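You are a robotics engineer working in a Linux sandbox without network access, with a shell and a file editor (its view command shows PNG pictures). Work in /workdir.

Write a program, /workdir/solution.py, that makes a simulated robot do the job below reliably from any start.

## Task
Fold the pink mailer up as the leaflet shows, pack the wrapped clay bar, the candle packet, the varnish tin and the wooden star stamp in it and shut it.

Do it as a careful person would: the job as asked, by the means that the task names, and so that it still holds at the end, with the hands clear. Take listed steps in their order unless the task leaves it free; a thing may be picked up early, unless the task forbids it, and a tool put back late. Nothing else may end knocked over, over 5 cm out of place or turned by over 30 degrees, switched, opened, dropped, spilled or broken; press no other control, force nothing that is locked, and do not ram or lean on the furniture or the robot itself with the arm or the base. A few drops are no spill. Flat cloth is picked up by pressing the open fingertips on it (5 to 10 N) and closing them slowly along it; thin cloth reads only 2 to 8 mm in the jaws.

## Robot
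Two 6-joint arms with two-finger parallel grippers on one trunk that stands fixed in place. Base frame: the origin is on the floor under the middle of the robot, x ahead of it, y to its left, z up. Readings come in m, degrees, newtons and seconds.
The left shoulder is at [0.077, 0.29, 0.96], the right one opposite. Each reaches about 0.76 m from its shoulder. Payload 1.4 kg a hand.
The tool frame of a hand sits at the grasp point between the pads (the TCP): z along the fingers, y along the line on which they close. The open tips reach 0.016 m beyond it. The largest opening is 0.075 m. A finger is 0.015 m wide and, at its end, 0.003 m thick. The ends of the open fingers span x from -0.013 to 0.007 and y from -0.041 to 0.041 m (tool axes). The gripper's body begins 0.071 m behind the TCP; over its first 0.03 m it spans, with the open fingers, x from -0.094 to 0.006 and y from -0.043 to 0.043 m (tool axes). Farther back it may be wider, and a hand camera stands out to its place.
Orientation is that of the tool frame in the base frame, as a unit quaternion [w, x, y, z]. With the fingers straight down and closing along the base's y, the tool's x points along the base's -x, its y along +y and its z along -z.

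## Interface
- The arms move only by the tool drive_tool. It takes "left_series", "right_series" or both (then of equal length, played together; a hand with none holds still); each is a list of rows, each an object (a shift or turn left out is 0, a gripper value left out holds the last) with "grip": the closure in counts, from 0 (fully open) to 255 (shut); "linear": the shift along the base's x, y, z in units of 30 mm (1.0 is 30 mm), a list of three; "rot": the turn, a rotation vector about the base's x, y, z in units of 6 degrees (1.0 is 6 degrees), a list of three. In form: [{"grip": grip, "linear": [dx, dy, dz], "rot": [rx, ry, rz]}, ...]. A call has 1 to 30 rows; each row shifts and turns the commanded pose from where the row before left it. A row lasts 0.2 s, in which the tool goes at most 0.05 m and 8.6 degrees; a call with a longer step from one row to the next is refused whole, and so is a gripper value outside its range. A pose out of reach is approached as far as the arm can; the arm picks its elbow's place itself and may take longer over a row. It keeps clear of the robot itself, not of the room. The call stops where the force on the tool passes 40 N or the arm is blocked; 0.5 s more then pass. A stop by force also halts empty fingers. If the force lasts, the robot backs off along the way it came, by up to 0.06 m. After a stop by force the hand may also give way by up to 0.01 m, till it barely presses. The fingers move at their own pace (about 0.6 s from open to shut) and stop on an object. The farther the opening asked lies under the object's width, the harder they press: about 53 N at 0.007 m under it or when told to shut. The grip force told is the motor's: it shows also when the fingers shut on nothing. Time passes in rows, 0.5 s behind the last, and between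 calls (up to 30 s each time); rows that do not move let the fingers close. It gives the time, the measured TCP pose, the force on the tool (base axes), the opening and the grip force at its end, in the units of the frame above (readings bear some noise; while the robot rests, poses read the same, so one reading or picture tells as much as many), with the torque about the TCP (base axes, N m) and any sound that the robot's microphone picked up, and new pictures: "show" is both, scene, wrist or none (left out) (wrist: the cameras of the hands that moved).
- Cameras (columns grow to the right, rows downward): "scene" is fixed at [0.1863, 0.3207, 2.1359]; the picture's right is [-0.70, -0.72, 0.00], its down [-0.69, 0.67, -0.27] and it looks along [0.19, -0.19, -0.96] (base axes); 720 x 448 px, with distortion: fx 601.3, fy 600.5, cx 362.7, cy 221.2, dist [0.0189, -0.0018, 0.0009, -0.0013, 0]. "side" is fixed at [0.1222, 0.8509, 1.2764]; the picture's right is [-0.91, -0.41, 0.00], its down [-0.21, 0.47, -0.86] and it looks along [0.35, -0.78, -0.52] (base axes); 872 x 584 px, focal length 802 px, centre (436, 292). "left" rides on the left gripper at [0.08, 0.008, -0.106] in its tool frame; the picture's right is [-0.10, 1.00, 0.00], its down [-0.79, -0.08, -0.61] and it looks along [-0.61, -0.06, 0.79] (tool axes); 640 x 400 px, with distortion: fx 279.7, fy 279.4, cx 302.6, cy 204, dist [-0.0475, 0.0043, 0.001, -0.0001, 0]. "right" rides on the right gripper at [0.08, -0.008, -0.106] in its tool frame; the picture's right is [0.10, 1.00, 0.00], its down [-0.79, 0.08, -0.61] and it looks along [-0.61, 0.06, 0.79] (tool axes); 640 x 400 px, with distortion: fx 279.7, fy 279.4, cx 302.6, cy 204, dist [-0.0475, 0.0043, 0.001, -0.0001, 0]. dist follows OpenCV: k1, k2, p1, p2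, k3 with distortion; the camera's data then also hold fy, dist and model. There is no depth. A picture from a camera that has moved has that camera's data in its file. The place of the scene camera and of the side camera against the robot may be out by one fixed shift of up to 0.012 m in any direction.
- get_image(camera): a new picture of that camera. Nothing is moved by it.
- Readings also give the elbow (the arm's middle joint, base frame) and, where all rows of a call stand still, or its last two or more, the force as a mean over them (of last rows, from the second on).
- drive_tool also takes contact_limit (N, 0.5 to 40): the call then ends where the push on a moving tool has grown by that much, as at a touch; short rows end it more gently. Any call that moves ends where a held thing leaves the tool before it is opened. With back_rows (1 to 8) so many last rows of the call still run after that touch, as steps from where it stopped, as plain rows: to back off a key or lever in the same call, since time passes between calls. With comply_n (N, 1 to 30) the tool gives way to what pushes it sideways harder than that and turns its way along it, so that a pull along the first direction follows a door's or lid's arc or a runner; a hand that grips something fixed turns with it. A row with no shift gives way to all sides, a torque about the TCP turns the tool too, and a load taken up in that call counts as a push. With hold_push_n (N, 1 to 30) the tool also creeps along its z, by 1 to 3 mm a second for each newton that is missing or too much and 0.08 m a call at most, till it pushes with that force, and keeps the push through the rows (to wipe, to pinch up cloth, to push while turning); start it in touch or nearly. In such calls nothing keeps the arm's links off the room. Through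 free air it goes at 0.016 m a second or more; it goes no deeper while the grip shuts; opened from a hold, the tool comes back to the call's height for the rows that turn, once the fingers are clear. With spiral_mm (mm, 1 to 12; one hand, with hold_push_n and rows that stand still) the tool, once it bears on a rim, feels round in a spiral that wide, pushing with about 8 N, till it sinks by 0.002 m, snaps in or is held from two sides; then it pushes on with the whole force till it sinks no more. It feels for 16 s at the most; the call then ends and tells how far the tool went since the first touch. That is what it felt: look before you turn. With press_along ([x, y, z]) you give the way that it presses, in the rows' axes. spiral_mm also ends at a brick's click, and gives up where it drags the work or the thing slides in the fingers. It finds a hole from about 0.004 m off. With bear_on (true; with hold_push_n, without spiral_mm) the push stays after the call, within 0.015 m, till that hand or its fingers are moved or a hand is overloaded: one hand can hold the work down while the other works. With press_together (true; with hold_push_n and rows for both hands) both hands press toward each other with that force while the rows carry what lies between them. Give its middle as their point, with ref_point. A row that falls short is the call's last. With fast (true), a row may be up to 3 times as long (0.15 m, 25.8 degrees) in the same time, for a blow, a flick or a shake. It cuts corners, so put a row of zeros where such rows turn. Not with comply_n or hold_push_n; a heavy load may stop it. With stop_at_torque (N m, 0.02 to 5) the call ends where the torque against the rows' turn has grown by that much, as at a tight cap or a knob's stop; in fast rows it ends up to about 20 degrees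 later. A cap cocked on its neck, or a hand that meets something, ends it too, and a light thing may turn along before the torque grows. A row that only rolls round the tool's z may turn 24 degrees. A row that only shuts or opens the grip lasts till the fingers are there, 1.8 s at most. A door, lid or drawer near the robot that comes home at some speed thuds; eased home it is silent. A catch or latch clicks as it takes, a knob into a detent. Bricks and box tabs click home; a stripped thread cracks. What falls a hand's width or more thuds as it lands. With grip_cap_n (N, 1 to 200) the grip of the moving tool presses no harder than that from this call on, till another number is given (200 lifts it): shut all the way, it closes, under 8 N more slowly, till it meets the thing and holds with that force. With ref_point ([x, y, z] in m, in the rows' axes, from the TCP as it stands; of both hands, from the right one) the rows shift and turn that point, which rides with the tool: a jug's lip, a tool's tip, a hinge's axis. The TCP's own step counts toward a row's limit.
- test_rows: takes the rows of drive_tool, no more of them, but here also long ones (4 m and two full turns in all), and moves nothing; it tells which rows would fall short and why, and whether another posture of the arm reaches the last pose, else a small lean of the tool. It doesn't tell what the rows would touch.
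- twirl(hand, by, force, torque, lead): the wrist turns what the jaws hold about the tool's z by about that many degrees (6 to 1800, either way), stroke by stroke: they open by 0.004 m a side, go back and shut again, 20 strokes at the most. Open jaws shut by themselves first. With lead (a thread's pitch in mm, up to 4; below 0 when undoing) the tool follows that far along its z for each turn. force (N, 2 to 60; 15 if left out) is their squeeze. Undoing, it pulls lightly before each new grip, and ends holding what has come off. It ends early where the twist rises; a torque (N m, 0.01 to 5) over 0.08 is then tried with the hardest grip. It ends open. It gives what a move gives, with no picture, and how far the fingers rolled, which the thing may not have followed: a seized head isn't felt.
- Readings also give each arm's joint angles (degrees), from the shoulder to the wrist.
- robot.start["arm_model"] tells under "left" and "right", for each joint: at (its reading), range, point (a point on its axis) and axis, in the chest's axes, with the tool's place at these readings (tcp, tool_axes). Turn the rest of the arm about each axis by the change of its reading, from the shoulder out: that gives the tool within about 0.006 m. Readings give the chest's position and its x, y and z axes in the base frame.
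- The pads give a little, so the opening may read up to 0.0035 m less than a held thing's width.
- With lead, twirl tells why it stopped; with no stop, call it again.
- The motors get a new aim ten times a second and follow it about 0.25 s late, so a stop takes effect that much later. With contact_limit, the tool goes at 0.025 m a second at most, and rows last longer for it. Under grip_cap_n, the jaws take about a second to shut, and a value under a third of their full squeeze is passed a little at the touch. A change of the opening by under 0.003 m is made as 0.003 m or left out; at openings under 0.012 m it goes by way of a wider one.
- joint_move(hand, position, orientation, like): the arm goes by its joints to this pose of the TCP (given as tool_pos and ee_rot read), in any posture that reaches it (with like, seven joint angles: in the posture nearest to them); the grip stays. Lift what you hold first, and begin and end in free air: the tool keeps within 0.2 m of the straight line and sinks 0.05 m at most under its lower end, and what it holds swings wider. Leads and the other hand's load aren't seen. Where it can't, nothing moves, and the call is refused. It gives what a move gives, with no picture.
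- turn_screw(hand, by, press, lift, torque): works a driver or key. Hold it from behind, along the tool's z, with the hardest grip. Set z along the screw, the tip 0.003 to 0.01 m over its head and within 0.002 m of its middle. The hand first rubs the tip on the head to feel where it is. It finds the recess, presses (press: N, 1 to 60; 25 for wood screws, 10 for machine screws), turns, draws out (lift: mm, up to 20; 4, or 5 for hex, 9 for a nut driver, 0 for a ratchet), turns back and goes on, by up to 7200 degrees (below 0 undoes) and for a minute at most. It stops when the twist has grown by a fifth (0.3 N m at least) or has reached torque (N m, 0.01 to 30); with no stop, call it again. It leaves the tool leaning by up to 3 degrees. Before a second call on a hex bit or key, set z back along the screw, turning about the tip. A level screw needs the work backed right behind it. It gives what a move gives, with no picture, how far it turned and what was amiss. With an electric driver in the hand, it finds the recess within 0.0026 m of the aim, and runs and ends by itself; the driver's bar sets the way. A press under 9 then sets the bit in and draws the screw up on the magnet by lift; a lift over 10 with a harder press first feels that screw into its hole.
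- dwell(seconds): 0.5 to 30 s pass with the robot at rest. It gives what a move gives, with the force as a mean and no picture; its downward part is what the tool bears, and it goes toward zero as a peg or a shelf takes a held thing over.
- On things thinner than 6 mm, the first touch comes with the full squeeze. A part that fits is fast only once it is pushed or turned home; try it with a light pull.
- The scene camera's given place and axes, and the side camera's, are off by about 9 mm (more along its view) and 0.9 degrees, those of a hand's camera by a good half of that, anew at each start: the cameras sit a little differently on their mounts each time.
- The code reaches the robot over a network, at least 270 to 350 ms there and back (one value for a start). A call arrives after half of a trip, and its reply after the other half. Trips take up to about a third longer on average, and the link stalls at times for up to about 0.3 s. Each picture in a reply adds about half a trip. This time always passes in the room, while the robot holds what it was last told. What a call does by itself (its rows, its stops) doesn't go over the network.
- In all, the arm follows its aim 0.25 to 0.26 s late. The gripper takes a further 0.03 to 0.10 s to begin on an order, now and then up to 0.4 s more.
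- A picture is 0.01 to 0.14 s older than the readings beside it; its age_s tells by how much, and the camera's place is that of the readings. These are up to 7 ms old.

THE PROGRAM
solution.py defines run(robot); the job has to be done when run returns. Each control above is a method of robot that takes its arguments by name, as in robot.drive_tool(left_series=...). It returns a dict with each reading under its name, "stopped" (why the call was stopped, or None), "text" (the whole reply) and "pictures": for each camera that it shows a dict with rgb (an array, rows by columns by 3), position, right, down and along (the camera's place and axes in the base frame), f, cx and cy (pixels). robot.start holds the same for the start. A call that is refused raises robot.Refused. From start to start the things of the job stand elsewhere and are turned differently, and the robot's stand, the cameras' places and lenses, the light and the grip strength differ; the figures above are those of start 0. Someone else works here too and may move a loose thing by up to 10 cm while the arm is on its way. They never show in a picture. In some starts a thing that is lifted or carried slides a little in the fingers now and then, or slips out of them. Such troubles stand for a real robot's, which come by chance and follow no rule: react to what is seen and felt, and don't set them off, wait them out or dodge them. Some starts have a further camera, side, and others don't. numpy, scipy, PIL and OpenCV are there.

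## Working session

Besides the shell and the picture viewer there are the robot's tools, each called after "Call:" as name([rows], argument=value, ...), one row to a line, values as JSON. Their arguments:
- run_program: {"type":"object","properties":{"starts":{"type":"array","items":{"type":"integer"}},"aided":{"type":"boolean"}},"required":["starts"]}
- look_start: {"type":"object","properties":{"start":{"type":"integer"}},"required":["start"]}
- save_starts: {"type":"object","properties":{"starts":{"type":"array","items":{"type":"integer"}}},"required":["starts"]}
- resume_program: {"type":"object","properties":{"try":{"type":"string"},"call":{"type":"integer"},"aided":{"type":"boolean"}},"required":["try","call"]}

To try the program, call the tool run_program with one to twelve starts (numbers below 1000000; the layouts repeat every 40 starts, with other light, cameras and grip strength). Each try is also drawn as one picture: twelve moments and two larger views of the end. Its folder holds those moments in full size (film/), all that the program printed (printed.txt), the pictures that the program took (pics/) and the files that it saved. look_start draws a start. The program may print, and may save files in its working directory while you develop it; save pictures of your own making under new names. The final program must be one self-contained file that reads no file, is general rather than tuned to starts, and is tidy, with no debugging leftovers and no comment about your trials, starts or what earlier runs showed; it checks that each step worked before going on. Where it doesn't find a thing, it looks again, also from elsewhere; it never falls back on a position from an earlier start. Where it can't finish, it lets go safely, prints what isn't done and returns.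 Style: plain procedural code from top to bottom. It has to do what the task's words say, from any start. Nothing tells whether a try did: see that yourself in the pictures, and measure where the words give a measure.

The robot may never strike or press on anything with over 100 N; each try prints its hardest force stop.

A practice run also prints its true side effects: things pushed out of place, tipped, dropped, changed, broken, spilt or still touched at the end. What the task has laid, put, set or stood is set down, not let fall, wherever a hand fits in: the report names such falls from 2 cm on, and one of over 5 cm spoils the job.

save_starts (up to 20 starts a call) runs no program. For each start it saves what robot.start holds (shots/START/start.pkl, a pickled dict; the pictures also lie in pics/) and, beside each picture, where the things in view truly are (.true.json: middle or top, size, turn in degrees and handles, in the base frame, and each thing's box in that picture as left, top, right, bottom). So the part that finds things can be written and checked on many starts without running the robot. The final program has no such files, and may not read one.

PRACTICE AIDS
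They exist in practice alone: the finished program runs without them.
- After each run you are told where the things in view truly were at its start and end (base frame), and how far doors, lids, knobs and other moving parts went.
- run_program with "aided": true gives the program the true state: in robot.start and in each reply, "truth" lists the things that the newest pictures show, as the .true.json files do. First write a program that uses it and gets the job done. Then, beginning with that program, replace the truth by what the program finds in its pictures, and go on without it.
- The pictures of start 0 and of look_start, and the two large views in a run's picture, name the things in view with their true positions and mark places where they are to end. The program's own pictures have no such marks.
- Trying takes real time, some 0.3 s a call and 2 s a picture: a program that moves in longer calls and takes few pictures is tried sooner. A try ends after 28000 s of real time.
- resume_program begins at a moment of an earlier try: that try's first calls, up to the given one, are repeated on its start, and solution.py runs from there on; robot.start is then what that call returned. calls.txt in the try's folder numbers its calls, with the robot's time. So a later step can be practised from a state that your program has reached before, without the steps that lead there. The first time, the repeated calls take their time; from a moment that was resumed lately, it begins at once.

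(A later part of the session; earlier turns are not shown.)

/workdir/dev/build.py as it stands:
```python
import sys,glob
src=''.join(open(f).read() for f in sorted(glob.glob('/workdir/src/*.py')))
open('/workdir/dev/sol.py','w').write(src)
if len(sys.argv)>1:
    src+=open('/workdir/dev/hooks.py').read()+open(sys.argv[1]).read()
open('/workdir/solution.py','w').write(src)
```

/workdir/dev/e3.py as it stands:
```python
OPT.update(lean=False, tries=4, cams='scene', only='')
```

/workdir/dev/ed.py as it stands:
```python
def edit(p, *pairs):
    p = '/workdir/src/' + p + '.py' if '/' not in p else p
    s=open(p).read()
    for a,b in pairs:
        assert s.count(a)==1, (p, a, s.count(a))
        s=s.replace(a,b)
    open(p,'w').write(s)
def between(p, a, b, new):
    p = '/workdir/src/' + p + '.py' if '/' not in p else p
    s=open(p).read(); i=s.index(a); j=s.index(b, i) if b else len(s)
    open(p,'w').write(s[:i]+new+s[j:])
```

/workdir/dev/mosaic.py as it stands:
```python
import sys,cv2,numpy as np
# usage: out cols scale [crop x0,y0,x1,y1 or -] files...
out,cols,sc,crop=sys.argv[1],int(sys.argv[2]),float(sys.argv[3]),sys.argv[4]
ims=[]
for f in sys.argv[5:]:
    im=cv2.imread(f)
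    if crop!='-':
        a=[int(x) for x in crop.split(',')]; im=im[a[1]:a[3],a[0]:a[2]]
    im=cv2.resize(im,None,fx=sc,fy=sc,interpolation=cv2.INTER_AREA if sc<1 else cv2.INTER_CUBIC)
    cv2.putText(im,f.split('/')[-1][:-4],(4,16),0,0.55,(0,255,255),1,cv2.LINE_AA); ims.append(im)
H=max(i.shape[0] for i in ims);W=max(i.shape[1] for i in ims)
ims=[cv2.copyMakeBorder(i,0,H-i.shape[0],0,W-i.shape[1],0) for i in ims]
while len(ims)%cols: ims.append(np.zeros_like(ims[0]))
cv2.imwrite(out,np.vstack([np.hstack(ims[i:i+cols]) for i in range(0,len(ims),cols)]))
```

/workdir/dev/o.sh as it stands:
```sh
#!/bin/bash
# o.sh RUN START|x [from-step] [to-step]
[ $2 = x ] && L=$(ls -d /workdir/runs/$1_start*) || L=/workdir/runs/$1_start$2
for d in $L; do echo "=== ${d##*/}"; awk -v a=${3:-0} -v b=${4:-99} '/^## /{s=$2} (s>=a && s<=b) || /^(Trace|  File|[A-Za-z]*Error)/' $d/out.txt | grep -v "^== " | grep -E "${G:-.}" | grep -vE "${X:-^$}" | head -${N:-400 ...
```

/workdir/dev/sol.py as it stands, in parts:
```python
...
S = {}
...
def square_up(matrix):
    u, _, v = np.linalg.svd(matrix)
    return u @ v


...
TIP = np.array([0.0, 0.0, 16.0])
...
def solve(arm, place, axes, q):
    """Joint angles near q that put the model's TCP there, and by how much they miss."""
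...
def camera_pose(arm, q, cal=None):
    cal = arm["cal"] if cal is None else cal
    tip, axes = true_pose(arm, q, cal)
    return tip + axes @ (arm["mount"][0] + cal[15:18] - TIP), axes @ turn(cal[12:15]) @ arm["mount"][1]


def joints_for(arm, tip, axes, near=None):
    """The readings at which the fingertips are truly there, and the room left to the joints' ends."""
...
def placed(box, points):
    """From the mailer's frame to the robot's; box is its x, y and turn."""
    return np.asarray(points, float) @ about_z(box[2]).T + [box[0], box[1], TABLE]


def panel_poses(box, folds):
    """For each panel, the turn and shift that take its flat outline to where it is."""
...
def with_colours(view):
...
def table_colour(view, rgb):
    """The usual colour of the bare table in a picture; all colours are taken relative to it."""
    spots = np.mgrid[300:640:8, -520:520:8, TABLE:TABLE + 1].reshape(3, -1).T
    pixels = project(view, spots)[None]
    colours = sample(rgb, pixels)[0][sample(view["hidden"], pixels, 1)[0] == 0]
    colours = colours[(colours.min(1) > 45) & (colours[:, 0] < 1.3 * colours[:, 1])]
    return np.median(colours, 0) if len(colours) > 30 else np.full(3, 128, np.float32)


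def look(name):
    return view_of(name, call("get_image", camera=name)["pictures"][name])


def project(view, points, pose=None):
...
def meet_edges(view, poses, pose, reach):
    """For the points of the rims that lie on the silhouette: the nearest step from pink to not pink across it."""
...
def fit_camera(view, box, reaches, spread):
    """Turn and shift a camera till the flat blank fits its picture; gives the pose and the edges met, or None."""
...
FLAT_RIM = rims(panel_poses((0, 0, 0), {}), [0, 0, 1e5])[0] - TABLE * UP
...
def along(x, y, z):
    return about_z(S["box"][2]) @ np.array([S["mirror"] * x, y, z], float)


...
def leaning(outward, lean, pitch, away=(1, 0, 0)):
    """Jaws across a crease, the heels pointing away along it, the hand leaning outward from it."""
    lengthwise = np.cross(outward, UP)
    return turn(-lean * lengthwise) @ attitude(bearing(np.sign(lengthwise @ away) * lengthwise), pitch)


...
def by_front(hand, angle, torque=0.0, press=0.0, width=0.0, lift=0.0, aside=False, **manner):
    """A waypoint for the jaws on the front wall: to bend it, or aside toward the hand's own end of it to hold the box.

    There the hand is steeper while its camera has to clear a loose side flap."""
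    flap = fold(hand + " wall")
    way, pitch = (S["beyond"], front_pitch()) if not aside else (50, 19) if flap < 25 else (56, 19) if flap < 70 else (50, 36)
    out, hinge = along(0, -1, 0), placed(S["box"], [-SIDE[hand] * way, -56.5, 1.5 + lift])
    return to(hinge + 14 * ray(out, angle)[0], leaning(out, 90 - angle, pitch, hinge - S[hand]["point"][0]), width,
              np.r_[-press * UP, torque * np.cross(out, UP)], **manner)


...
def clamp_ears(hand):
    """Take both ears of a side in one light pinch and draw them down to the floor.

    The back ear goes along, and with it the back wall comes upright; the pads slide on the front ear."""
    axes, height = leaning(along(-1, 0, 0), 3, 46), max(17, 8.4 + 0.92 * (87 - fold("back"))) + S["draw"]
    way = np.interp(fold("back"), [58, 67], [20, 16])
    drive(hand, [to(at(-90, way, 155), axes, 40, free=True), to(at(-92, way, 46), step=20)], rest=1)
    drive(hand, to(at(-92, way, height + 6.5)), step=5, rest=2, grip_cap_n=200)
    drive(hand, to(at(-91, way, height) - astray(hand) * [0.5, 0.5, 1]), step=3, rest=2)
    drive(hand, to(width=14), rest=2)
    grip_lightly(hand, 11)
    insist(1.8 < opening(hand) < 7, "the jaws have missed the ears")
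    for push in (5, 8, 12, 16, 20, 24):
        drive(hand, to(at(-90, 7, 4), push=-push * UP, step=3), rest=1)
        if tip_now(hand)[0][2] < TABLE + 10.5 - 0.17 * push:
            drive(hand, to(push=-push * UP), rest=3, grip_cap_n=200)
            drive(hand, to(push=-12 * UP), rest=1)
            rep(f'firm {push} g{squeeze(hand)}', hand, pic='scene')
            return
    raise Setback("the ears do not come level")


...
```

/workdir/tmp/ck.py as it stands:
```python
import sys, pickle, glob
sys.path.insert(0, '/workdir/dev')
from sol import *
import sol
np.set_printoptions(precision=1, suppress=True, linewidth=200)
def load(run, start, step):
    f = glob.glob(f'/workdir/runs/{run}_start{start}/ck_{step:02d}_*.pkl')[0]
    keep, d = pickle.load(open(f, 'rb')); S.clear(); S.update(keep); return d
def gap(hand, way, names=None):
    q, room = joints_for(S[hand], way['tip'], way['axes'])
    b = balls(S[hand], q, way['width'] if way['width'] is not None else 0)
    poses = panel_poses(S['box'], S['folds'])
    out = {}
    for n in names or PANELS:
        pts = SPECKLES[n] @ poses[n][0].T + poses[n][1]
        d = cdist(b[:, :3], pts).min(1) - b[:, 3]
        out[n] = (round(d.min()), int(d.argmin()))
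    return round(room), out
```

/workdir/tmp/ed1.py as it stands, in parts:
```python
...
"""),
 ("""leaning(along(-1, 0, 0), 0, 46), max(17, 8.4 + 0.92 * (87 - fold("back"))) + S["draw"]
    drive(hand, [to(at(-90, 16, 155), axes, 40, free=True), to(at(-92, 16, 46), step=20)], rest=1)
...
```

```bash
cd /workdir; G="light.*w2|firm|\] back [0-9]|inspect.* B=|Setback|click|stopped" W=200 dev/o.sh 096 x 9 9 | sed -E 's/(LFE|RFE|LO|RO|LID|LT|LI|RT|RI)[=+-][-0-9]+ ?//g' | head -150
```

```text
=== 096_start160
[318] inspect v13 err[-0.6 1.6 0.1] RBE+10 || [429.2 0.8 -89 ] F=88 B=68 RBE=79 
[325] light g12.7 |l [-92 14 25] e[0 -2 -3] F[1 4 -6] w2.5 | 
[332] firm 16 g52.8 |l [-92 4 8] e[-2 -2 4] F[2 6 -21] w2.3 | dM[-2 -1 0] F=88 LBE=89 RBE=79 
[339] inspect v14 err[-2.5 2.7 0.4] || [431.2 0.8 -89 ] F=88 B=85 LBE=89 
[339] back 81.3 | 
Setback: the back wall is not held upright
[353] inspect v15 err[-3.2 2.4 0.6] || [428.5 17.8 -89 ] F=79 B=70 LBE=80 
[366] inspect v16 err[-0.5 1.6 0.3] RBE+10 || [426.3 4.8 -89 ] F=87 B=66 RBE=79 
[373] light g13.6 |l [-92 15 29] e[0 -1 -2] F[1 3 -5] w2.6 | 
[377] firm 5 g53.3 |l [-90 7 8] e[0 0 4] F[2 7 -22] w2.3 | dM[-5 0 0] F=87 LBE=88 RBE=81 
[384] inspect v17 err[-1.7 5.4 0.9] LBE-6 || [427.3 1.8 -89 ] F=87 B=87 LBE=89 
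[384] back 82.3 | 
 ! 400 drive_tool heard: click, click
[414] inspect v18 err[-0.3 -1.4 1 ] || [431.5 13.8 -88 ] F=88 B=87 RBE=90 
=== 096_start161
[482] inspect v17 err[-1.5 0.6 0.4] LBE+10 || [427.5 6 -90.5] F=88 B=66 LBE=79 
[489] light g13.7 |r [92 16 26] e[0 0 0] F[-1 3 -5] w2.5 | 
[493] firm 5 g55.0 |r [90 5 7] e[0 -2 3] F[-1 4 -17] w2.3 | dM[-1 -2 0] F=87 LBE=79 RBE=90 
[500] inspect v18 err[0.1 0.9 0.3] || [428.5 6 -90.5] F=87 B=84 RBE=89 
[500] back 82.3 | 
Setback: the back wall is not held upright
[514] inspect v19 err[-0.4 0.8 0.5] LBE+11 || [428.2 -7 -89.5] F=68 B=70 LBE=79 
[525] inspect v20 err[0 0.2 -0.2] LBE+11 || [431.1 -10.1 -89.5] F=88 B=68 LBE=79 
[532] light g13.2 |r [92 15 27] e[0 0 0] F[-1 3 -4] w2.5 | 
[536] firm 5 g54.8 |r [91 4 6] e[1 -2 2] F[-2 5 -18] w2.3 | dM[0 0 0] F=88 LBE=82 RBE=88 
[543] inspect v21 err[-0.3 -0.6 0.3] || [432.1 -10.1 -90.5] F=88 B=87 RBE=88 
[543] back 85.3 | 
 ! 553 drive_tool stopped in row 6 (left hand): the held thing left the tool
 ! 561 drive_tool heard: click, click
[575] inspect v22 err[0.4 1.9 -0.3] || [436.9 -19.2 -91.5] F=88 B=87 LBE=90 
=== 096_start165
[325] inspect v14 err[-0.5 0.5 1 ] LBE+11 || [429.5 -1.6 -92 ] F=87 B=68 LBE=79 
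[332] light g12.3 |r [92 16 26] e[0 1 -1] F[-1 2 -3] w2.6 | 
[336] firm 5 g50.2 |r [89 6 7] e[-1 0 4] F[-2 6 -20] w2.4 | dM[-1 -1 0] F=88 LBE=81 RBE=92 
Setback: INJECTED
[351] inspect v15 err[-0.8 1.7 0.1] LBE+10 || [429.3 -16.6 -91 ] F=78 B=70 LBE=79 
[364] inspect v16 err[1.8 0.1 0.5] LBE+10 || [422.5 -3.5 -91 ] F=88 B=65 LBE=79 
[371] light g12.6 |r [92 15 26] e[0 -1 -1] F[-1 2 -3] w2.6 | 
[375] firm 5 g50.9 |r [91 6 7] e[1 -1 3] F[-1 4 -18] w2.4 | dM[2 1 1] F=88 LBE=79 RBE=88 
[382] inspect v17 err[-0.8 -1.6 0 ] || [424.5 -1.5 -91 ] F=88 B=83 RBE=88 
[382] back 80.6 | 
Setback: the back wall is not held upright
[395] inspect v18 err[-1.3 1.9 0.4] LBE+11 || [424.2 -18.5 -92 ] F=79 B=70 LBE=78 
[408] inspect v19 err[0.6 -0.3 0.4] LBE+11 || [422.5 -3.5 -91 ] F=88 B=65 LBE=78 
[415] light g12.4 |r [92 15 29] e[0 -1 -1] F[-1 1 -2] w2.6 | 
[419] firm 5 g50.9 |r [89 5 8] e[-1 -2 5] F[-1 6 -20] w2.4 | dM[2 0 -1] F=88 LBE=82 RBE=90 
[426] inspect v20 err[-1.4 -1.1 0.1] || [425.5 -2.6 -91 ] F=88 B=88 RBE=89 
[426] back 84.6 | 
 ! 442 drive_tool heard: click, click
[456] inspect v21 err[0.4 1.2 0.7] || [424.3 -11.5 -88 ] F=88 B=87 LBE=90 
=== 096_start167
[331] inspect v16 err[-2.3 -0.7 0.8] RBE+12 || [425.5 3.9 -90.7] F=87 B=68 RBE=78 
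[338] light g13.2 |l [-92 16 25] e[-1 0 0] F[1 1 -1] w2.7 | 
[342] firm 5 g55.2 |l [-92 6 8] e[-2 0 5] F[1 3 -16] w2.4 | dM[0 -2 1] F=87 LBE=89 RBE=81 
Setback: INJECTED
[357] inspect v17 err[-0.5 1 0.3] LBE+10 || [423.6 8 -89.7] F=78 B=70 LBE=79 
[370] inspect v18 err[-0.9 1.8 -0 ] RBE+12 || [422.4 -0 -88.7] F=88 B=66 RBE=78 
[377] light g14.2 |l [-90 14 24] e[1 -2 -2] F[0 3 -5] w2.7 | 
[381] firm 5 g54.8 |l [-88 7 8] e[2 0 5] F[1 6 -21] w2.4 | dM[-2 -1 1] F=88 LBE=91 RBE=78 
[388] inspect v19 err[-1.4 2 0.4] || [423.4 -0 -88.7] F=88 B=82 LBE=90 
[388] back 78.2 | 
Setback: the back wall is not held upright
[401] inspect v20 err[-0.6 1.1 0.6] LBE+10 || [424.8 14.9 -87.7] F=78 B=71 LBE=79 
[415] inspect v21 err[-1.3 1.4 0.8] RBE+12 || [422.4 -1 -89.7] F=88 B=66 RBE=78 
[422] light g13.7 |l [-91 15 27] e[1 -1 -1] F[0 2 -4] w2.7 | 
[430] firm 20 g54.8 |l [-82 8 8] e[9 1 5] F[0 5 -20] w3.0 | dM[-2 -2 1] F=88 LBE=98 RBE=78 
[437] inspect v22 err[-1 4 1.6] LBE-7 || [425.3 -2.1 -89.7] F=87 B=84 LBE=96 
[437] back 79.8 | 
Setback: the back wall is not held upright
[450] inspect v23 err[-0 1.5 0.7] LBE+10 || [422.8 12 -88.7] F=78 B=71 LBE=79 
[463] inspect v24 err[-1.4 0.6 0.7] RBE+12 || [423.4 1 -89.7] F=88 B=67 RBE=78 
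[470] light g13.4 |l [-91 16 31] e[1 0 0] F[0 3 -5] w2.4 | 
 ! 474 drive_tool stopped in row 2 (left hand): the force on the tool passed its limit at 40 N 
[479] firm 16 g54.6 |l [-83 7 8] e[7 0 5] F[0 6 -21] w2.7 | dM[-2 -2 1] F=88 LBE=97 RBE=81 
[486] inspect v25 err[-1.2 4.1 0.8] LBE-7 || [427.4 -0.2 -88.7] F=88 B=88 LBE=97 
[486] back 82.9 | 
 ! 496 drive_tool stopped in row 5 (right hand): the held thing left the tool
 ! 504 drive_tool heard: click, click
[518] inspect v26 err[-0.3 -3.6 1 ] || [427.8 11.8 -90.7] F=88 B=87 RBE=90 
=== 096_start170
[345] inspect v16 err[-0.1 -0 -0.1] LBE+12 || [425.8 -4.5 -91 ] F=88 B=69 LBE=78 
[352] light g15.7 |r [92 17 27] e[0 3 0] F[-1 1 -2] w2.4 | 
[357] firm 8 g60.3 |r [90 8 8] e[0 1 4] F[-1 5 -19] w2.4 | dM[0 0 0] F=88 LBE=82 RBE=90 
[364] inspect v17 err[-1.7 -1.8 0.1] || [426.8 -3.5 -92 ] F=88 B=88 RBE=89 
[364] back 84.6 | 
 ! 380 drive_tool heard: click, click
[394] inspect v18 err[0.3 0.9 0.7] || [429.9 -12.4 -93 ] F=88 B=88 LBE=90 
=== 096_start173
[332] inspect v16 err[-1.1 -0.1 0.9] RBE+14 || [436.7 1.6 -87.8] F=86 B=67 RBE=76 
[339] light g13.5 |l [-92 16 27] e[0 1 -2] F[1 1 -2] w2.5 | 
[343] firm 5 g53.8 |l [-91 6 7] e[-1 -1 4] F[1 5 -20] w2.5 | dM[-1 -1 1] F=86 LBE=90 RBE=83 
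[350] inspect v17 err[-2.8 2.5 0.2] || [437.7 0.5 -86.8] F=86 B=88 LBE=90 
[350] back 85.2 | 
 ! 366 drive_tool heard: click, click
[380] inspect v18 err[-0.3 -3.5 0.9] || [439 9.5 -88.8] F=88 B=88 RBE=90 
=== 096_start174
[346] inspect v17 err[0.4 -1.5 0.3] LBE+10 || [425.3 3 -89.9] F=88 B=67 LBE=79 
[353] light g13.2 |r [92 16 26] e[0 2 2] F[-1 1 -2] w2.8 | 
[359] firm 12 g52.9 |r [93 7 7] e[3 0 3] F[-2 4 -18] w2.4 | dM[2 0 0] F=88 LBE=80 RBE=88 
Setback: INJECTED
[374] inspect v18 err[-1.3 0 -0.5] B-6 LBE+11 || [425.3 -11 -89.9] F=79 B=71 LBE=79 
[387] inspect v19 err[1.1 -1.3 0.5] LBE+10 || [425.3 -6 -90.9] F=88 B=66 LBE=79 
[394] light g12.7 |r [91 16 27] e[0 -1 -1] F[-1 3 -4] w2.6 | 
[399] firm 8 g52.8 |r [91 7 7] e[1 1 4] F[-2 6 -21] w2.4 | dM[3 1 0] F=87 LBE=79 RBE=88 
[406] inspect v20 err[-1.1 -1.8 -0.9] RBE-10 || [426.3 -4 -90.9] F=87 B=85 RBE=88 
[406] back 82.6 | 
 ! 422 drive_tool heard: click, click
[436] inspect v21 err[0.2 1.4 -0.3] || [430.3 -12 -92.9] F=88 B=87 LBE=90 
=== 096_start176
[357] inspect v18 err[-1.9 -0.2 -0.7] RBE+8 || [430.7 4.7 -89.1] F=88 B=68 RBE=81 
[364] light g15.4 |l [-92 15 26] e[1 -1 -2] F[1 3 -4] w2.5 | 
 ! 367 drive_tool stopped in row 2 (left hand): the force on the tool passed its limit at 40 N 
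[372] firm 12 g58.7 |l [-86 7 8] e[4 1 4] F[1 5 -19] w2.5 | dM[0 -2 -1] F=88 LBE=96 RBE=81 
[379] inspect v19 err[-1.4 3.4 -0 ] LBE-11 || [432.7 4.7 -89.1] F=88 B=85 LBE=94 
[379] back 81.8 | 
Setback: the back wall is not held upright
[393] inspect v20 err[-0.9 0.7 -0.8] || [430.7 19.7 -90.1] F=74 B=70 LBE=79 
[406] inspect v21 err[-1 0.8 -0 ] RBE+8 || [422.7 -0.3 -89.1] F=88 B=66 RBE=81 
[413] light g14.1 |l [-91 15 29] e[1 -2 -1] F[1 2 -4] w2.5 | 
[421] firm 20 g58.4 |l [-85 6 7] e[5 -1 4] F[1 5 -19] w2.5 | dM[-2 -1 0] F=88 LBE=96 RBE=82 
[428] inspect v22 err[-1.4 3.5 -0.4] LBE-10 || [424.7 -1.3 -88.1] F=88 B=87 LBE=93 
[428] back 83.0 | 
 ! 444 drive_tool heard: click, click
[458] inspect v23 err[-0.1 -1.9 -0.4] || [424.7 10.7 -91.1] F=88 B=87 RBE=90 
=== 096_start181
[332] inspect v15 err[0.2 -1.2 0.1] LBE+10 || [430.3 -6.1 -90.7] F=88 B=68 LBE=80 
[339] light g15.2 |r [92 16 27] e[0 1 1] F[-1 4 -6] w2.4 | 
[344] firm 8 g59.6 |r [90 7 8] e[0 0 4] F[-2 5 -19] w2.4 | dM[1 0 0] F=88 LBE=82 RBE=90 
[351] inspect v16 err[-1.9 -2.8 -0.8] || [431.3 -6.1 -90.7] F=88 B=88 RBE=90 
[351] back 84.2 | 
 ! 367 drive_tool heard: click, click
[381] inspect v17 err[0.7 0.5 0.2] || [434.4 -15 -91.7] F=88 B=88 LBE=90 
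=== 096_start182
[330] inspect v16 err[-1.7 -0.6 -0.3] || [425.5 2.5 -89.5] F=88 B=68 LBE=80 
[337] light g14.2 |r [92 13 25] e[1 -3 -2] F[-1 3 -4] w2.5 | 
[344] firm 16 g55.6 |r [90 6 9] e[-1 0 5] F[-2 6 -22] w2.5 | dM[1 -2 0] F=88 LBE=80 RBE=94 
Setback: INJECTED
[359] inspect v17 err[-0.8 1.4 0.1] || [422.9 -13.5 -91.5] F=79 B=71 LBE=80 
[372] inspect v18 err[-0.3 -0.9 -0.4] || [422.7 -5.5 -90.5] F=88 B=67 LBE=80 
[379] light g14.1 |r [91 15 25] e[0 -1 -2] F[-1 1 -2] w2.7 | 
[384] firm 8 g56.6 |r [92 7 8] e[2 1 4] F[-2 5 -20] w2.5 | dM[3 0 0] F=88 LBE=80 RBE=88 
[391] inspect v19 err[-2.4 -0.8 -0.2] F-6 || [424.7 -3.5 -91.5] F=88 B=85 RBE=88 
[391] back 82.3 | 
Setback: the back wall is not held upright
[404] inspect v20 err[-0.7 0.3 -0.6] F+9 || [424.1 -19.5 -90.5] F=79 B=71 LBE=80 
[417] inspect v21 err[0.6 -2.1 -0.4] || [418.5 1.3 -90.5] F=89 B=66 LBE=80 
[424] light g14.0 |r [92 16 26] e[0 0 -1] F[-1 2 -2] w2.5 | 
[431] firm 16 g55.6 |r [93 7 8] e[3 0 4] F[-2 4 -19] w2.5 | dM[2 0 0] F=88 LBE=80 RBE=87 
[438] inspect v22 err[-1.5 -0.7 -0.7] F-7 || [420.5 1.4 -90.5] F=88 B=84 RBE=87 
```

```bash
cd /workdir; for r in 093 094; do G="firm|\] back [0-9]|inspect.*\|\|.* B=8|Setback|stopped" W=200 dev/o.sh $r x 9 9 | sed -E 's/(LFE|RFE|LO|RO|LID|LT|LI|RT|RI)[=+-][-0-9]+ ?//g' | awk '/^===/{printf "\n%s ", $2; next} /firm/{printf "\n   %s %s %s %s %s %s %s %s %s %s %s %s %s %s %s %s %s %s %s", $2,$3,$5,$6,$7,$8,$9,$10,$11,$12,$13,$14,$15,$17,$18,$19,$20,$21,$22; f=1; next} /inspect/{if(f){match($0,/ B=[0-9]+/); printf " TRUE%s", substr($0,RSTART,RLENGTH); f=0}; next} /back/{printf " est %s", $3; next} {printf " %s", $0}'; done | cut -c1-170
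```

```text
093_start100  est right est right est right est right stopped early
093_start103 
   firm 5 |l [-90 5 7] e[0 -1 3] F[0 2 -16] w2.0 dM[1 0 1] F=88 LBE=91 RBE=82 TRUE B=85 est 83.6
093_start104  est left
   firm 5 |l [-91 8 6] e[-1 1 2] F[1 2 -17] w2.1 dM[-1 5 -1] F=90 B=90 LBE=90 est 87.3
093_start105 
   firm 5 |l [-89 6 7] e[1 -1 3] F[0 2 -16] w2.0 dM[0 1 0] F=86 LBE=91 RBE=84 TRUE B=89 est 86.5  ! 325 drive_tool stopped in row 6 (right hand): the held thing left the 
093_start106  est right est right est right est right est right
093_start108 
   firm 5 |l [-93 6 8] e[-3 -1 4] F[1 1 -16] w2.3 dM[2 -1 0] F=88 LBE=91 RBE=80 TRUE B=86 est 84.1  ! 341 drive_tool stopped in row 4 (left hand): the force on the tool p
   firm 12 |l [-92 12 8] e[-1 5 4] F[1 0 -15] w2.0 dM[0 0 0] F=89 LBE=90 
093_start110 
   firm 5 |r [89 5 5] e[-1 -1 1] F[0 2 -16] w2.1 dM[1 -1 0] F=88 LBE=85 RBE=91 TRUE B=89 est 87.6
093_start111 
   firm 8 |r [91 5 6] e[0 -2 2] F[-1 3 -19] w2.3 dM[0 -2 0] F=88 LBE=82 RBE=92 TRUE B=87 est 85.5  ! 371 drive_tool heard: click, click stopped in row 10 (left hand): the
   firm 20 |r [87 11 6] e[-3 4 2] F[0 -1 -14] w2.0 dM[2 1 -1] F=89 RBE=90 
093_start112  est jaws est left est left est left est left
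093_start113 
   firm 16 |r [91 5 8] e[0 -2 4] F[0 3 -19] w2.2 dM[0 -2 0] F=88 LBE=83 RBE=91 TRUE B=88 est 86.9
093_start114 
093_start99 
094_start116 
   firm 8 |r [89 6 6] e[-1 0 2] F[0 1 -12] w2.2 dM[0 -2 -1] F=88 LBE=81 RBE=92 TRUE B=87 est 84.3
094_start117 
   firm 12 |r [89 6 6] e[-1 -1 2] F[0 3 -16] w2.3 dM[3 -1 0] F=87 LBE=79 RBE=89 TRUE B=85 est 82.7
094_start119 
   firm 5 |r [90 5 6] e[0 -2 2] F[0 1 -13] w2.2 dM[0 1 0] F=88 LBE=79 RBE=91 TRUE B=85 est 83.5
094_start120 
   firm 5 |l [-91 7 8] e[-1 0 4] F[1 3 -16] w2.1 dM[1 -1 0] F=88 LBE=92 RBE=82 TRUE B=87 est 84.3
094_start122 
   firm 12 |l [-90 7 8] e[0 0 4] F[1 3 -17] w2.2 dM[1 -1 0] F=88 LBE=94 RBE=79 TRUE B=86 est 84.2
094_start124 
   firm 8 |l [-90 8 7] e[0 2 4] F[1 2 -15] w2.2 dM[1 -1 0] F=88 LBE=92 RBE=83 TRUE B=88 est 86.5
094_start126 
   firm 5 |l [-90 7 8] e[0 0 5] F[0 2 -15] w2.3 dM[1 -1 0] F=88 LBE=91 RBE=82 TRUE B=87 est 85.3
094_start127 
   firm 5 |l [-91 8 8] e[0 2 4] F[1 1 -13] w2.2 dM[-1 1 0] F=88 LBE=91 RBE=82 est move est ears est jaws stopped early
094_start128 
   firm 5 |l [-90 6 5] e[1 0 2] F[0 1 -13] w2.2 dM[1 -1 1] F=88 LBE=92 RBE=83 TRUE B=88 est 85.9
094_start131 
   firm 8 |l [-88 6 5] e[3 -1 1] F[0 2 -14] w2.2 dM[0 -1 0] F=88 LBE=91 RBE=80 TRUE B=85 est 83.9  ! 368 drive_tool stopped in row 3 (right hand): the held thing left the
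094_start135 
   firm 5 |l [-89 5 5] e[1 -2 1] F[0 2 -13] w2.2 dM[1 -2 0] F=88 LBE=92 RBE=82 TRUE B=86 est 84.9
094_start154 
   firm 5 |r [89 5 6] e[-2 -2 2] F[0 1 -12] w2.1 dM[0 1 -1] F=89 LBE=83 RBE=90 est move est ears
   firm 12 |r [86 5 6] e[-5 -2 2] F[0 2 -15] w2.1 dM[7 2 -1] F=89 LBE=83 RBE=88 est move est move
   firm 12 |r [87 6 8] e[-3 -1 4] F[0 3 -16] w2.1 dM[1 0 -2] F=89 LBE=83 RBE=93 est move stopped early
```

```bash
cd /workdir; W=240 dev/o.sh 096 161 0 6; ls runs/096_start161/pics | grep "right.png" | head -24 | tr '\n' ' '
```

```text
=== 096_start161
## 0 get_ready
Setback: the right camera does not find the blank
 at get_ready:2153>survey:1142
[57] setback |l [-403 -293 242] e[4 -1 1] F[0 -1 2] w75.0 |r [461 49 246] e[2 1 6] F[-1 -1 3] w75.0 | dM[-6 -1 0] 
Setback: the right camera does not find the blank
 at get_ready:2153>survey:1142
[120] setback |l [-403 -294 242] e[3 0 2] F[0 0 1] w75.0 |r [461 54 248] e[2 6 8] F[0 -1 1] w75.0 | dM[-6 -1 0] 
survey [378.1 -35.1 -112.8] true [382 -31 -111] l176:0.7 l171:0.5 l157:0.5 l157:0.7 l215:0.9 l168:1.0 l153:0.7 r114:0.6 r149:0.8 r96:0.5 r112:0.7 tips ['left', 'right']
edge 200.0 leaflet [667.4 6.6 1 ] B [430.7 65 180 ] A [425 0 -90] {'cla': array([302., 254., -36]), 'can': array([473., 265., -3]), 'var': array([433., -282., 0]), 'sta': array([417., -364., 32])}
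## 1 clear_away clay bar
[194] item v1 clay bar left [304 254.7 -35.5] err[-0.8 1.5 0.2]
[196] down |l [-238 -180 7] e[2 -1 0] F[-1 -1 -6] w68.0 | 
[198] grip |l [-239 -181 6] e[0 -1 -1] F[0 -1 -5] w39.7 | 
[199] carried |l [-371 -187 30] e[1 -1 -2] F[-1 0 -1] w39.7 | 
[200] set |l [-371 -189 7] e[1 -2 2] F[-1 0 -5] w39.7 | 
[204] item v2 clay bar left [350.9 381.1 60.4] err[1.2 4.2 1.2]
## 2 clear_away candle packet
[210] item v3 candle packet left [473.1 264.1 -4.3] err[-2.1 1.1 0.5]
[212] down |l [-314 -26 9] e[-1 -1 1] F[0 1 -7] w57.8 | 
[214] grip |l [-313 -26 7] e[-1 -1 -1] F[0 1 -5] w29.5 | 
[215] carried |l [-393 -87 32] e[1 -1 -1] F[-1 0 -5] w29.5 | 
[216] set |l [-394 -87 7] e[1 -2 1] F[-1 1 -9] w29.5 | 
[220] item v4 candle packet left [453.1 361.7 53.7] err[2 4.9 0.4]
## 3 clear_away varnish tin
[227] item v5 varnish tin right [433.9 -281.5 -1.8] err[2.5 1.4 -0 ]
[229] down |r [205 151 8] e[0 2 0] F[-1 2 -8] w65.9 | 
[231] grip |r [205 149 7] e[1 1 -1] F[-1 1 -7] w16.5 | 
Setback: the jaws have missed the varnish tin
 at clear_away:2171>park:1355>pick_up:1295
[232] setback |l [-396 -86 94] e[-1 0 3] F[0 -1 4] w40.5 |r [205 149 7] e[1 1 -1] F[-1 1 -7] w16.5 | dM[0 0 0] 
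[245] inspect v6 err[0.1 1.1 0.1] || [378.1 -35.1 -112.8] 
[250] item v7 varnish tin right [530 -296.8 -1.5] err[2.9 1 0 ]
[252] down |r [183 245 11] e[-2 1 2] F[0 2 -6] w67.1 | 
[254] grip |r [183 244 9] e[-1 1 1] F[0 1 -4] w38.6 | 
[255] carried |r [286 267 37] e[1 3 2] F[-1 1 -4] w38.4 | 
[256] set |r [284 263 15] e[1 1 7] F[-1 2 -9] w38.4 | 
[260] item v8 varnish tin right [514.7 -397.2 -30.2] err[9.8 4 0 ]
## 4 clear_away star stamp
## 5 lay_blank
[270] inspect v9 err[0.4 0.9 0.1] || [378.1 -35.1 -112.8] 
 ! 273 drive_tool stopped in row 26 (left hand): the force on the tool passed its limit at 40 N 
[279] inspect v10 err[-0.8 1.2 0.4] || [384 -3.3 -137.8] 
[289] inspect v11 err[-1.3 1.4 -0 ] || [424.6 48.5 -174.8] 
survey [424.6 48.1 -174.5] true [426 54 -173] l176:0.7 l171:0.4 l157:0.5 l157:0.9 l215:1.0 l168:1.2 l153:0.8 r114:1.0 r149:1.0 r96:0.7 r112:1.1 l180:0.8 l166:0.7 l197:1.2 l164:0.6 l184:0.6 l166:0.9 l163:0.8 r70:1.1 r62:1.5 tips ['left', 'ri
## 6 raise_long_walls
[348] seat |r [42 257 4] e[-2 3 1] F[0 -5 -11] w50.0 | 
[350] top |r [37 249 30] e[1 -4 0] F[1 -2 5] w50.0 | dM[0 -1 0] B=3 LID=3
[354] pinch lid |r [0 184 93] e[0 5 -2] F[-1 -3 -1] w2.3 | 
[356] back |r [0 22 159] e[0 -16 4] F[-1 -5 -6] w2.7 |l [-22 -27 3] e[4 -2 -2] F[0 1 -20] w0.0 | dM[2 0 -1] B=106 LID=-8 TK=-7
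[361] tilt |r [1 198 59] e[1 -2 -1] F[0 1 2] w2.3 | dM[-6 4 -1] t25 B=44
[363] pinch front wall |l [-2 -57 53] e[-2 2 0] F[1 -2 0] w2.1 | 
[366] front |r [2 193 70] e[2 0 0] F[2 -1 1] w2.3 |l [-3 -53 33] e[-3 -8 23] F[0 4 -5] w2.9 | dM[-1 4 0] t15 F=126 B=45 LID=-9 TK=-3
[369] back |r [9 15 134] e[9 -6 5] F[-3 -1 -23] w2.3 |l [3 -74 7] e[3 -15 -8] F[3 1 -1] w2.1 | dM[-6 17 -3] F=82 B=141 LID=-61
[377] inspect v12 err[0.1 -2.1 -0 ] || [427.5 43.1 -173.5] F=68 B=70 LID=-25
000_right.png 043_right.png 044_right.png 047_right.png 048_right.png 051_right.png 052_right.png 053_right.png 056_right.png 057_right.png 059_right.png 061_right.png 063_right.png 064_right.png 067_right.png 068_right.png 116_right.png 117_right.png 118_right.png 120_right.png 121_right.png 124_right.png 125_right.png 128_right.png 
```

```bash
cd /workdir; P=runs/096_start161/pics; python3 dev/mosaic.py tmp/a.png 3 0.75 - $P/044_right.png $P/048_right.png $P/053_right.png $P/057_right.png $P/059_right.png $P/061_right.png $P/064_right.png $P/068_right.png $P/000_scene.png
```

```text
(no output)
```

View /workdir/tmp/a.png

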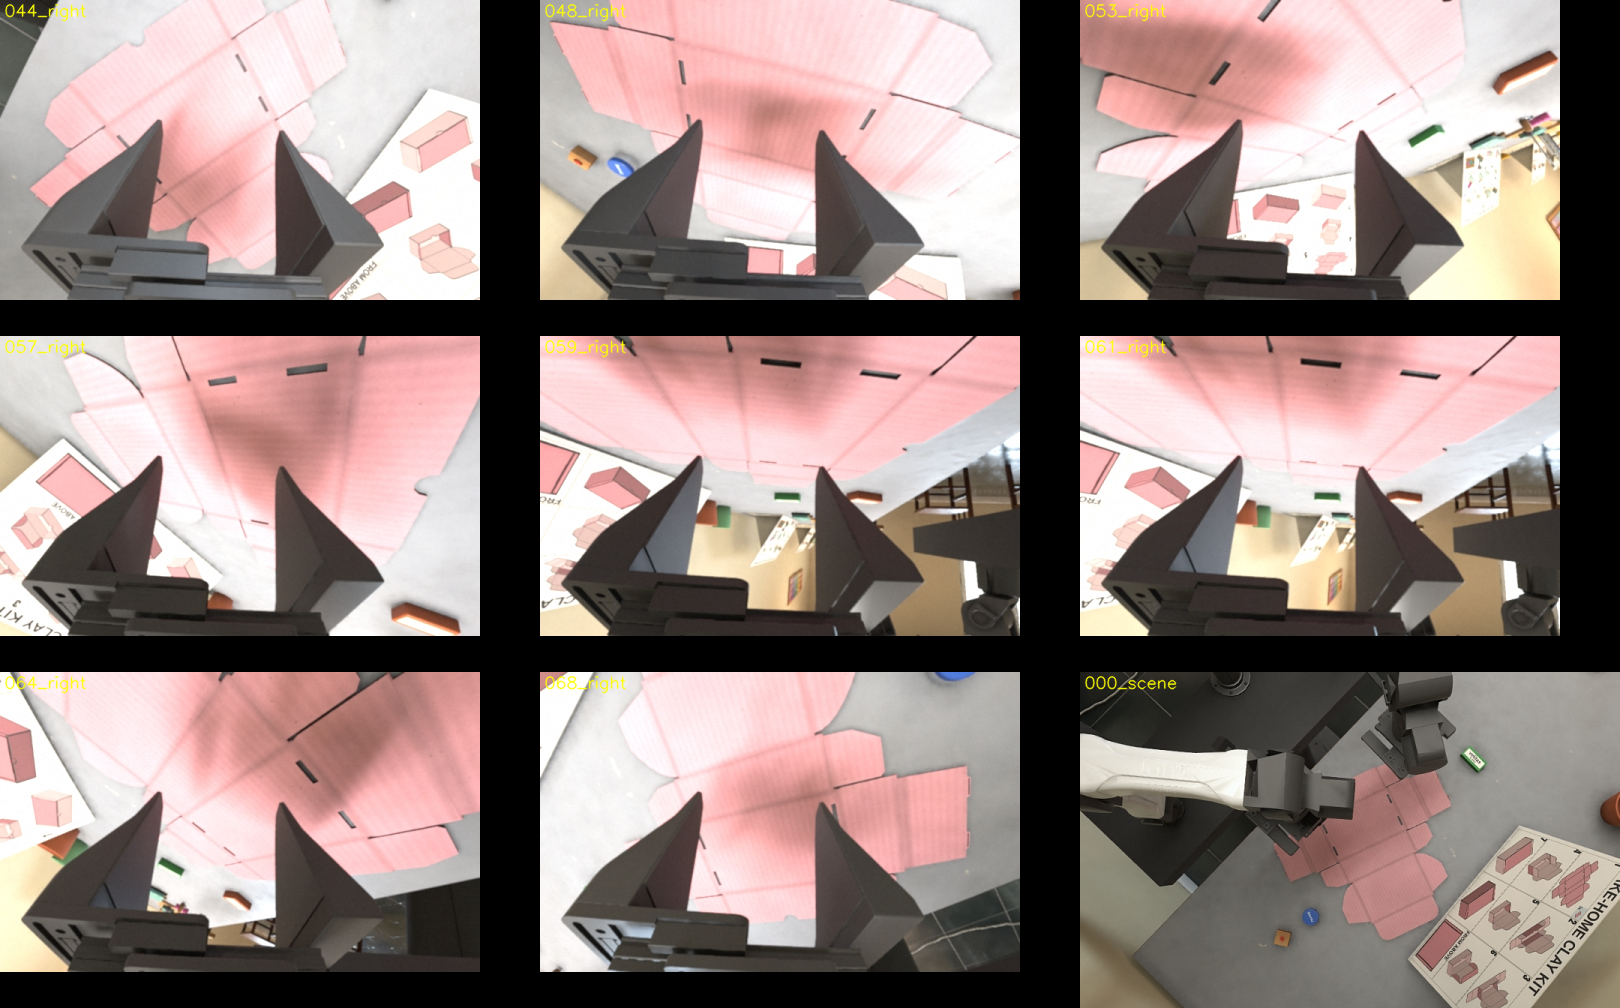

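```bash
cd /workdir; export OMP_NUM_THREADS=1 OPENBLAS_NUM_THREADS=1; python3 dev/build.py dev/e3.py; cat > tmp/s1.py <<'E'
import sys, json; sys.path.insert(0,'/workdir/tmp')
from ck import *
def pic_view(path):
    j = json.load(open(path[:-4] + '.json')); hand = path.split('_')[-1][:-4]; arm = S[hand]
    cam = square_up(np.c_[j['right'], j['down'], j['along']]); axes = cam @ arm['mount'][1].T
    place = np.array(j['position']) * 1000 - axes @ arm['mount'][0]
    q0 = joints_for(arm, place + axes @ TIP, axes)[0]; q = solve(arm, place, axes, q0)[0]
    v = dict(name=hand, rgb=cv2.imread(path)[:, :, ::-1].copy(), lens=np.array(j['dist']), focus=np.array([j['f'], j.get('fy', j['f'])]), centre=np.array([j['cx'], j['cy']]), q=q)
    v['pose'] = camera_pose(arm, q); v['hidden'] = np.zeros(v['rgb'].shape[:2], np.uint8)
    return with_colours(v)
if __name__ == '__main__':
    load('096', 161, 1); ims = []
    for n in (44, 48, 53, 57, 61, 64, 68):
        v = pic_view(f'/workdir/runs/096_start161/pics/{n:03d}_right.png')
        met = meet_edges(v, panel_poses(S['box'], {}), v['pose'], 4)
        seen = fit_camera(v, S['box'], (30, 20, 12, 6, 3, 3), np.array([2, 2, 2, 6, 6, 6]))
        print(n, table_colour(v, v['rgb'].astype(np.float32)), len(met[0]), seen and len(seen[1][0]))
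        im = v['rgb'][:, :, ::-1].copy()
        for p in project(v, placed(S['box'], FLAT_RIM)): cv2.circle(im, p.astype(int).tolist(), 0, (0, 160, 0), -1)
        for p in met[1]: cv2.circle(im, p.astype(int).tolist(), 2, (255, 0, 0), -1)
        if n in (44, 53, 61): ims.append(np.hstack([im, cv2.cvtColor(np.clip(v['pink'] * 5 + 40, 0, 255).astype(np.uint8), cv2.COLOR_GRAY2BGR)]))
    cv2.imwrite('tmp/a.png', np.vstack(ims))
E
python3 tmp/s1.py
```

```text
44 [236.6 216.7 218.2] 73 67
48 [208.  202.1 199.8] 91 79
53 [253.9 248.4 248.8] 46 None
57 [248.6 234.8 235.8] 17 None
61 [249.  238.7 239.6] 44 None
64 [245.1 232.  233.1] 43 None
68 [241.8 209.2 211.8] 64 61
```

View /workdir/tmp/a.png

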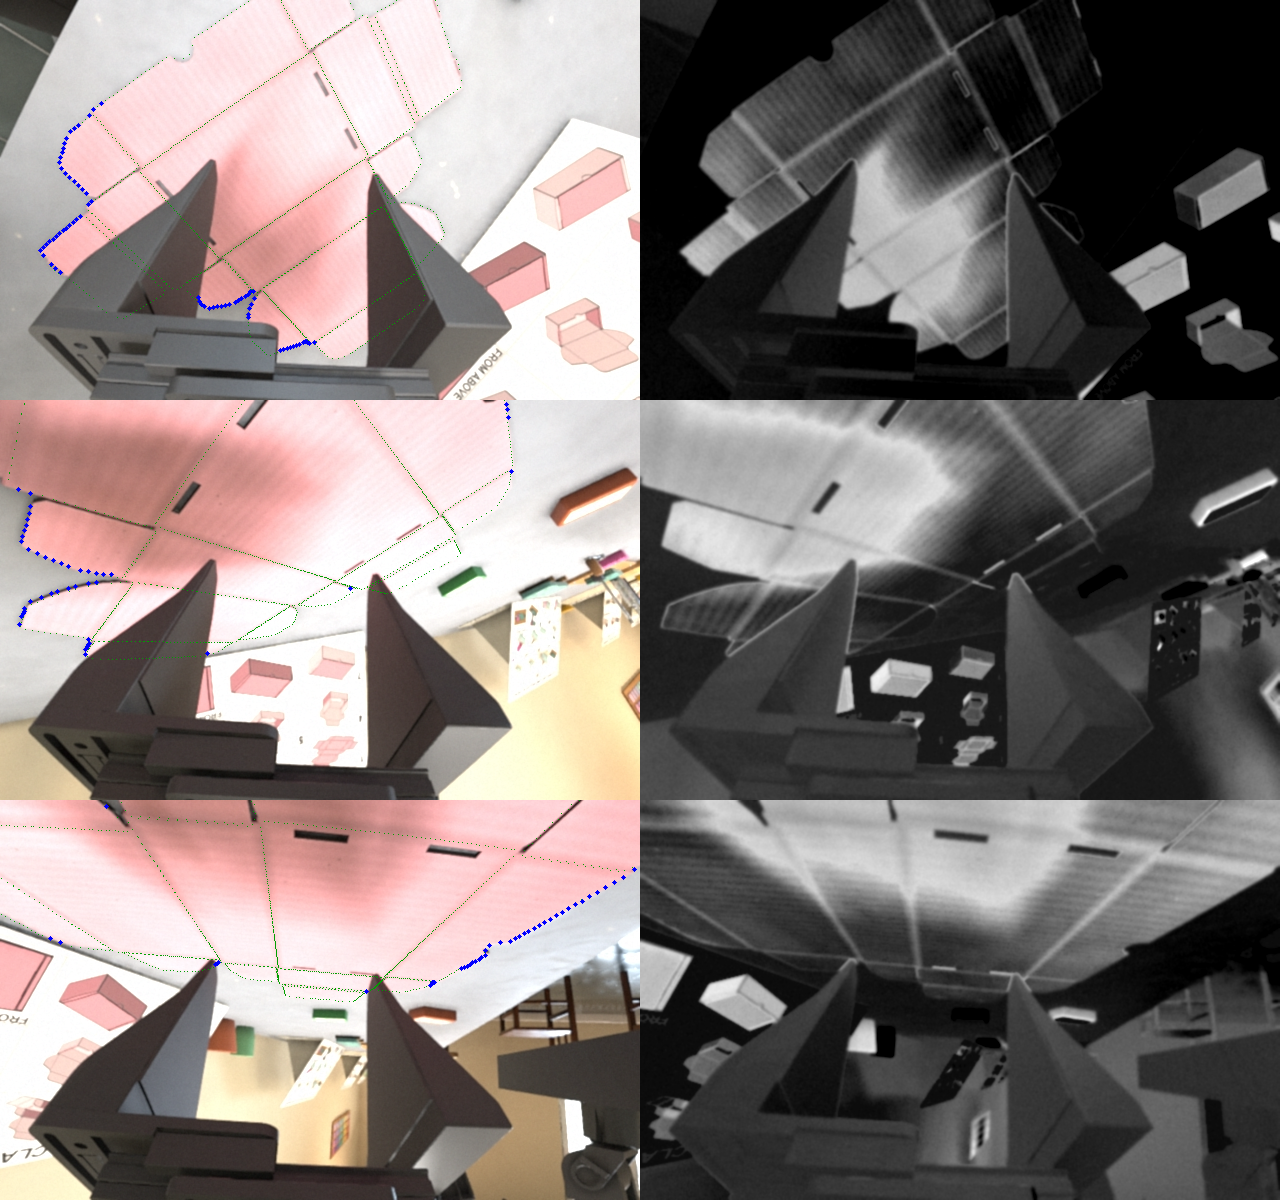

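```bash
cd /workdir; export OMP_NUM_THREADS=1 OPENBLAS_NUM_THREADS=1; python3 - <<'E'
import sys; sys.path.insert(0,'/workdir/dev')
from ed import *
edit('b_see', ("""    return np.median(colours, 0) if len(colours) > 30 else np.full(3, 128, np.float32)
""", """    unclipped = colours[colours[:, 0] < 251]
    return np.median(unclipped if len(unclipped) > 30 else colours, 0) if len(colours) > 30 else np.full(3, 128, np.float32)
"""))
edit('d_fold', ("leaning(along(-1, 0, 0), 3, 46)", "leaning(along(-1, 0, 0), 0, 46)"), ("(56, 19) if flap < 70", "(58, 22) if flap < 70"))
E
python3 dev/build.py dev/e3.py; python3 tmp/s1.py; cat > tmp/s2.py <<'E'
import glob, cv2, numpy as np
out = []
for d in sorted(glob.glob('/workdir/runs/09[2-6]_start*')):
    for cam in ('left', 'right', 'scene'):
        fs = sorted(glob.glob(f'{d}/pics/0[0-6]?_{cam}.png'))[1::3]
        if fs: out.append((np.mean([(cv2.imread(f)[..., 2] > 252).mean() for f in fs]), np.mean([cv2.imread(f).mean() for f in fs[:2]]), d[-12:], cam))
for o in sorted(out)[::-1][:12]: print('%.2f %.0f %s %s' % o)
print(len(out))
for o in sorted(out, key=lambda o: o[1])[:5]: print('%.2f %.0f %s %s' % o)
E
python3 tmp/s2.py
```

```text
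44 [121.7 125.7 131.3] 192 159
48 [99.3 86.2 88.1] 57 None
53 [221.5 217.4 213.5] 51 None
57 [183.  167.6 166.4] 100 73
61 [241.9 239.6 238.6] 86 77
64 [222.5 218.6 215. ] 59 None
68 [169.  170.5 170.4] 153 141
0.37 189 096_start161 right
0.09 144 096_start174 left
0.08 155 094_start131 scene
0.06 141 093_start100 scene
0.06 142 092_start100 scene
0.06 131 093_start106 right
0.05 111 096_start176 left
0.04 137 092_start106 right
0.04 122 094_start128 right
0.02 134 092_start106 scene
0.02 134 093_start106 scene
0.02 121 096_start195 scene
144
0.00 91 094_start119 left
0.00 94 093_start105 scene
0.00 95 092_start108 left
0.00 95 094_start135 left
0.00 95 092_start105 scene
```

```bash
cd /workdir; export OMP_NUM_THREADS=1 OPENBLAS_NUM_THREADS=1; python3 - <<'E'
import sys; sys.path.insert(0,'/workdir/dev')
from ed import *
between('b_see', "    colours = colours[(colours.min(1) > 45)", "def look(", '''    red, green = colours[:, 0], colours[:, 1]
    plain = (colours.min(1) > 45) & (red < 1.3 * green)
    for chosen in (plain & (red < 251) & (green > 0.6 * np.percentile(np.r_[green, 0], 80)), plain):
        if chosen.sum() > 30:
            return np.median(colours[chosen], 0)
    return np.full(3, 128, np.float32)


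''')
E
python3 dev/build.py dev/e3.py; python3 tmp/s1.py; cat tmp/b.sh; cat tmp/b.py 2>/dev/null | head -40
```

```text
44 [237.7 235.9 235.9] 123 118
48 [204.5 201.2 197.5] 108 98
53 [233.2 227.2 223.2] 51 None
57 [242.5 239.  238.1] 48 None
61 [245.  243.  241.9] 87 71
64 [241.6 238.9 237.9] 85 82
68 [245.1 243.5 242.7] 106 98
export OMP_NUM_THREADS=1 OPENBLAS_NUM_THREADS=1
cd /workdir; python3 dev/build.py dev/e3.py >/dev/null; python3 tmp/bench.py 0 $1 & python3 tmp/bench.py 1 $1; wait; python3 tmp/bench.py r $1 ${2:-99}
```

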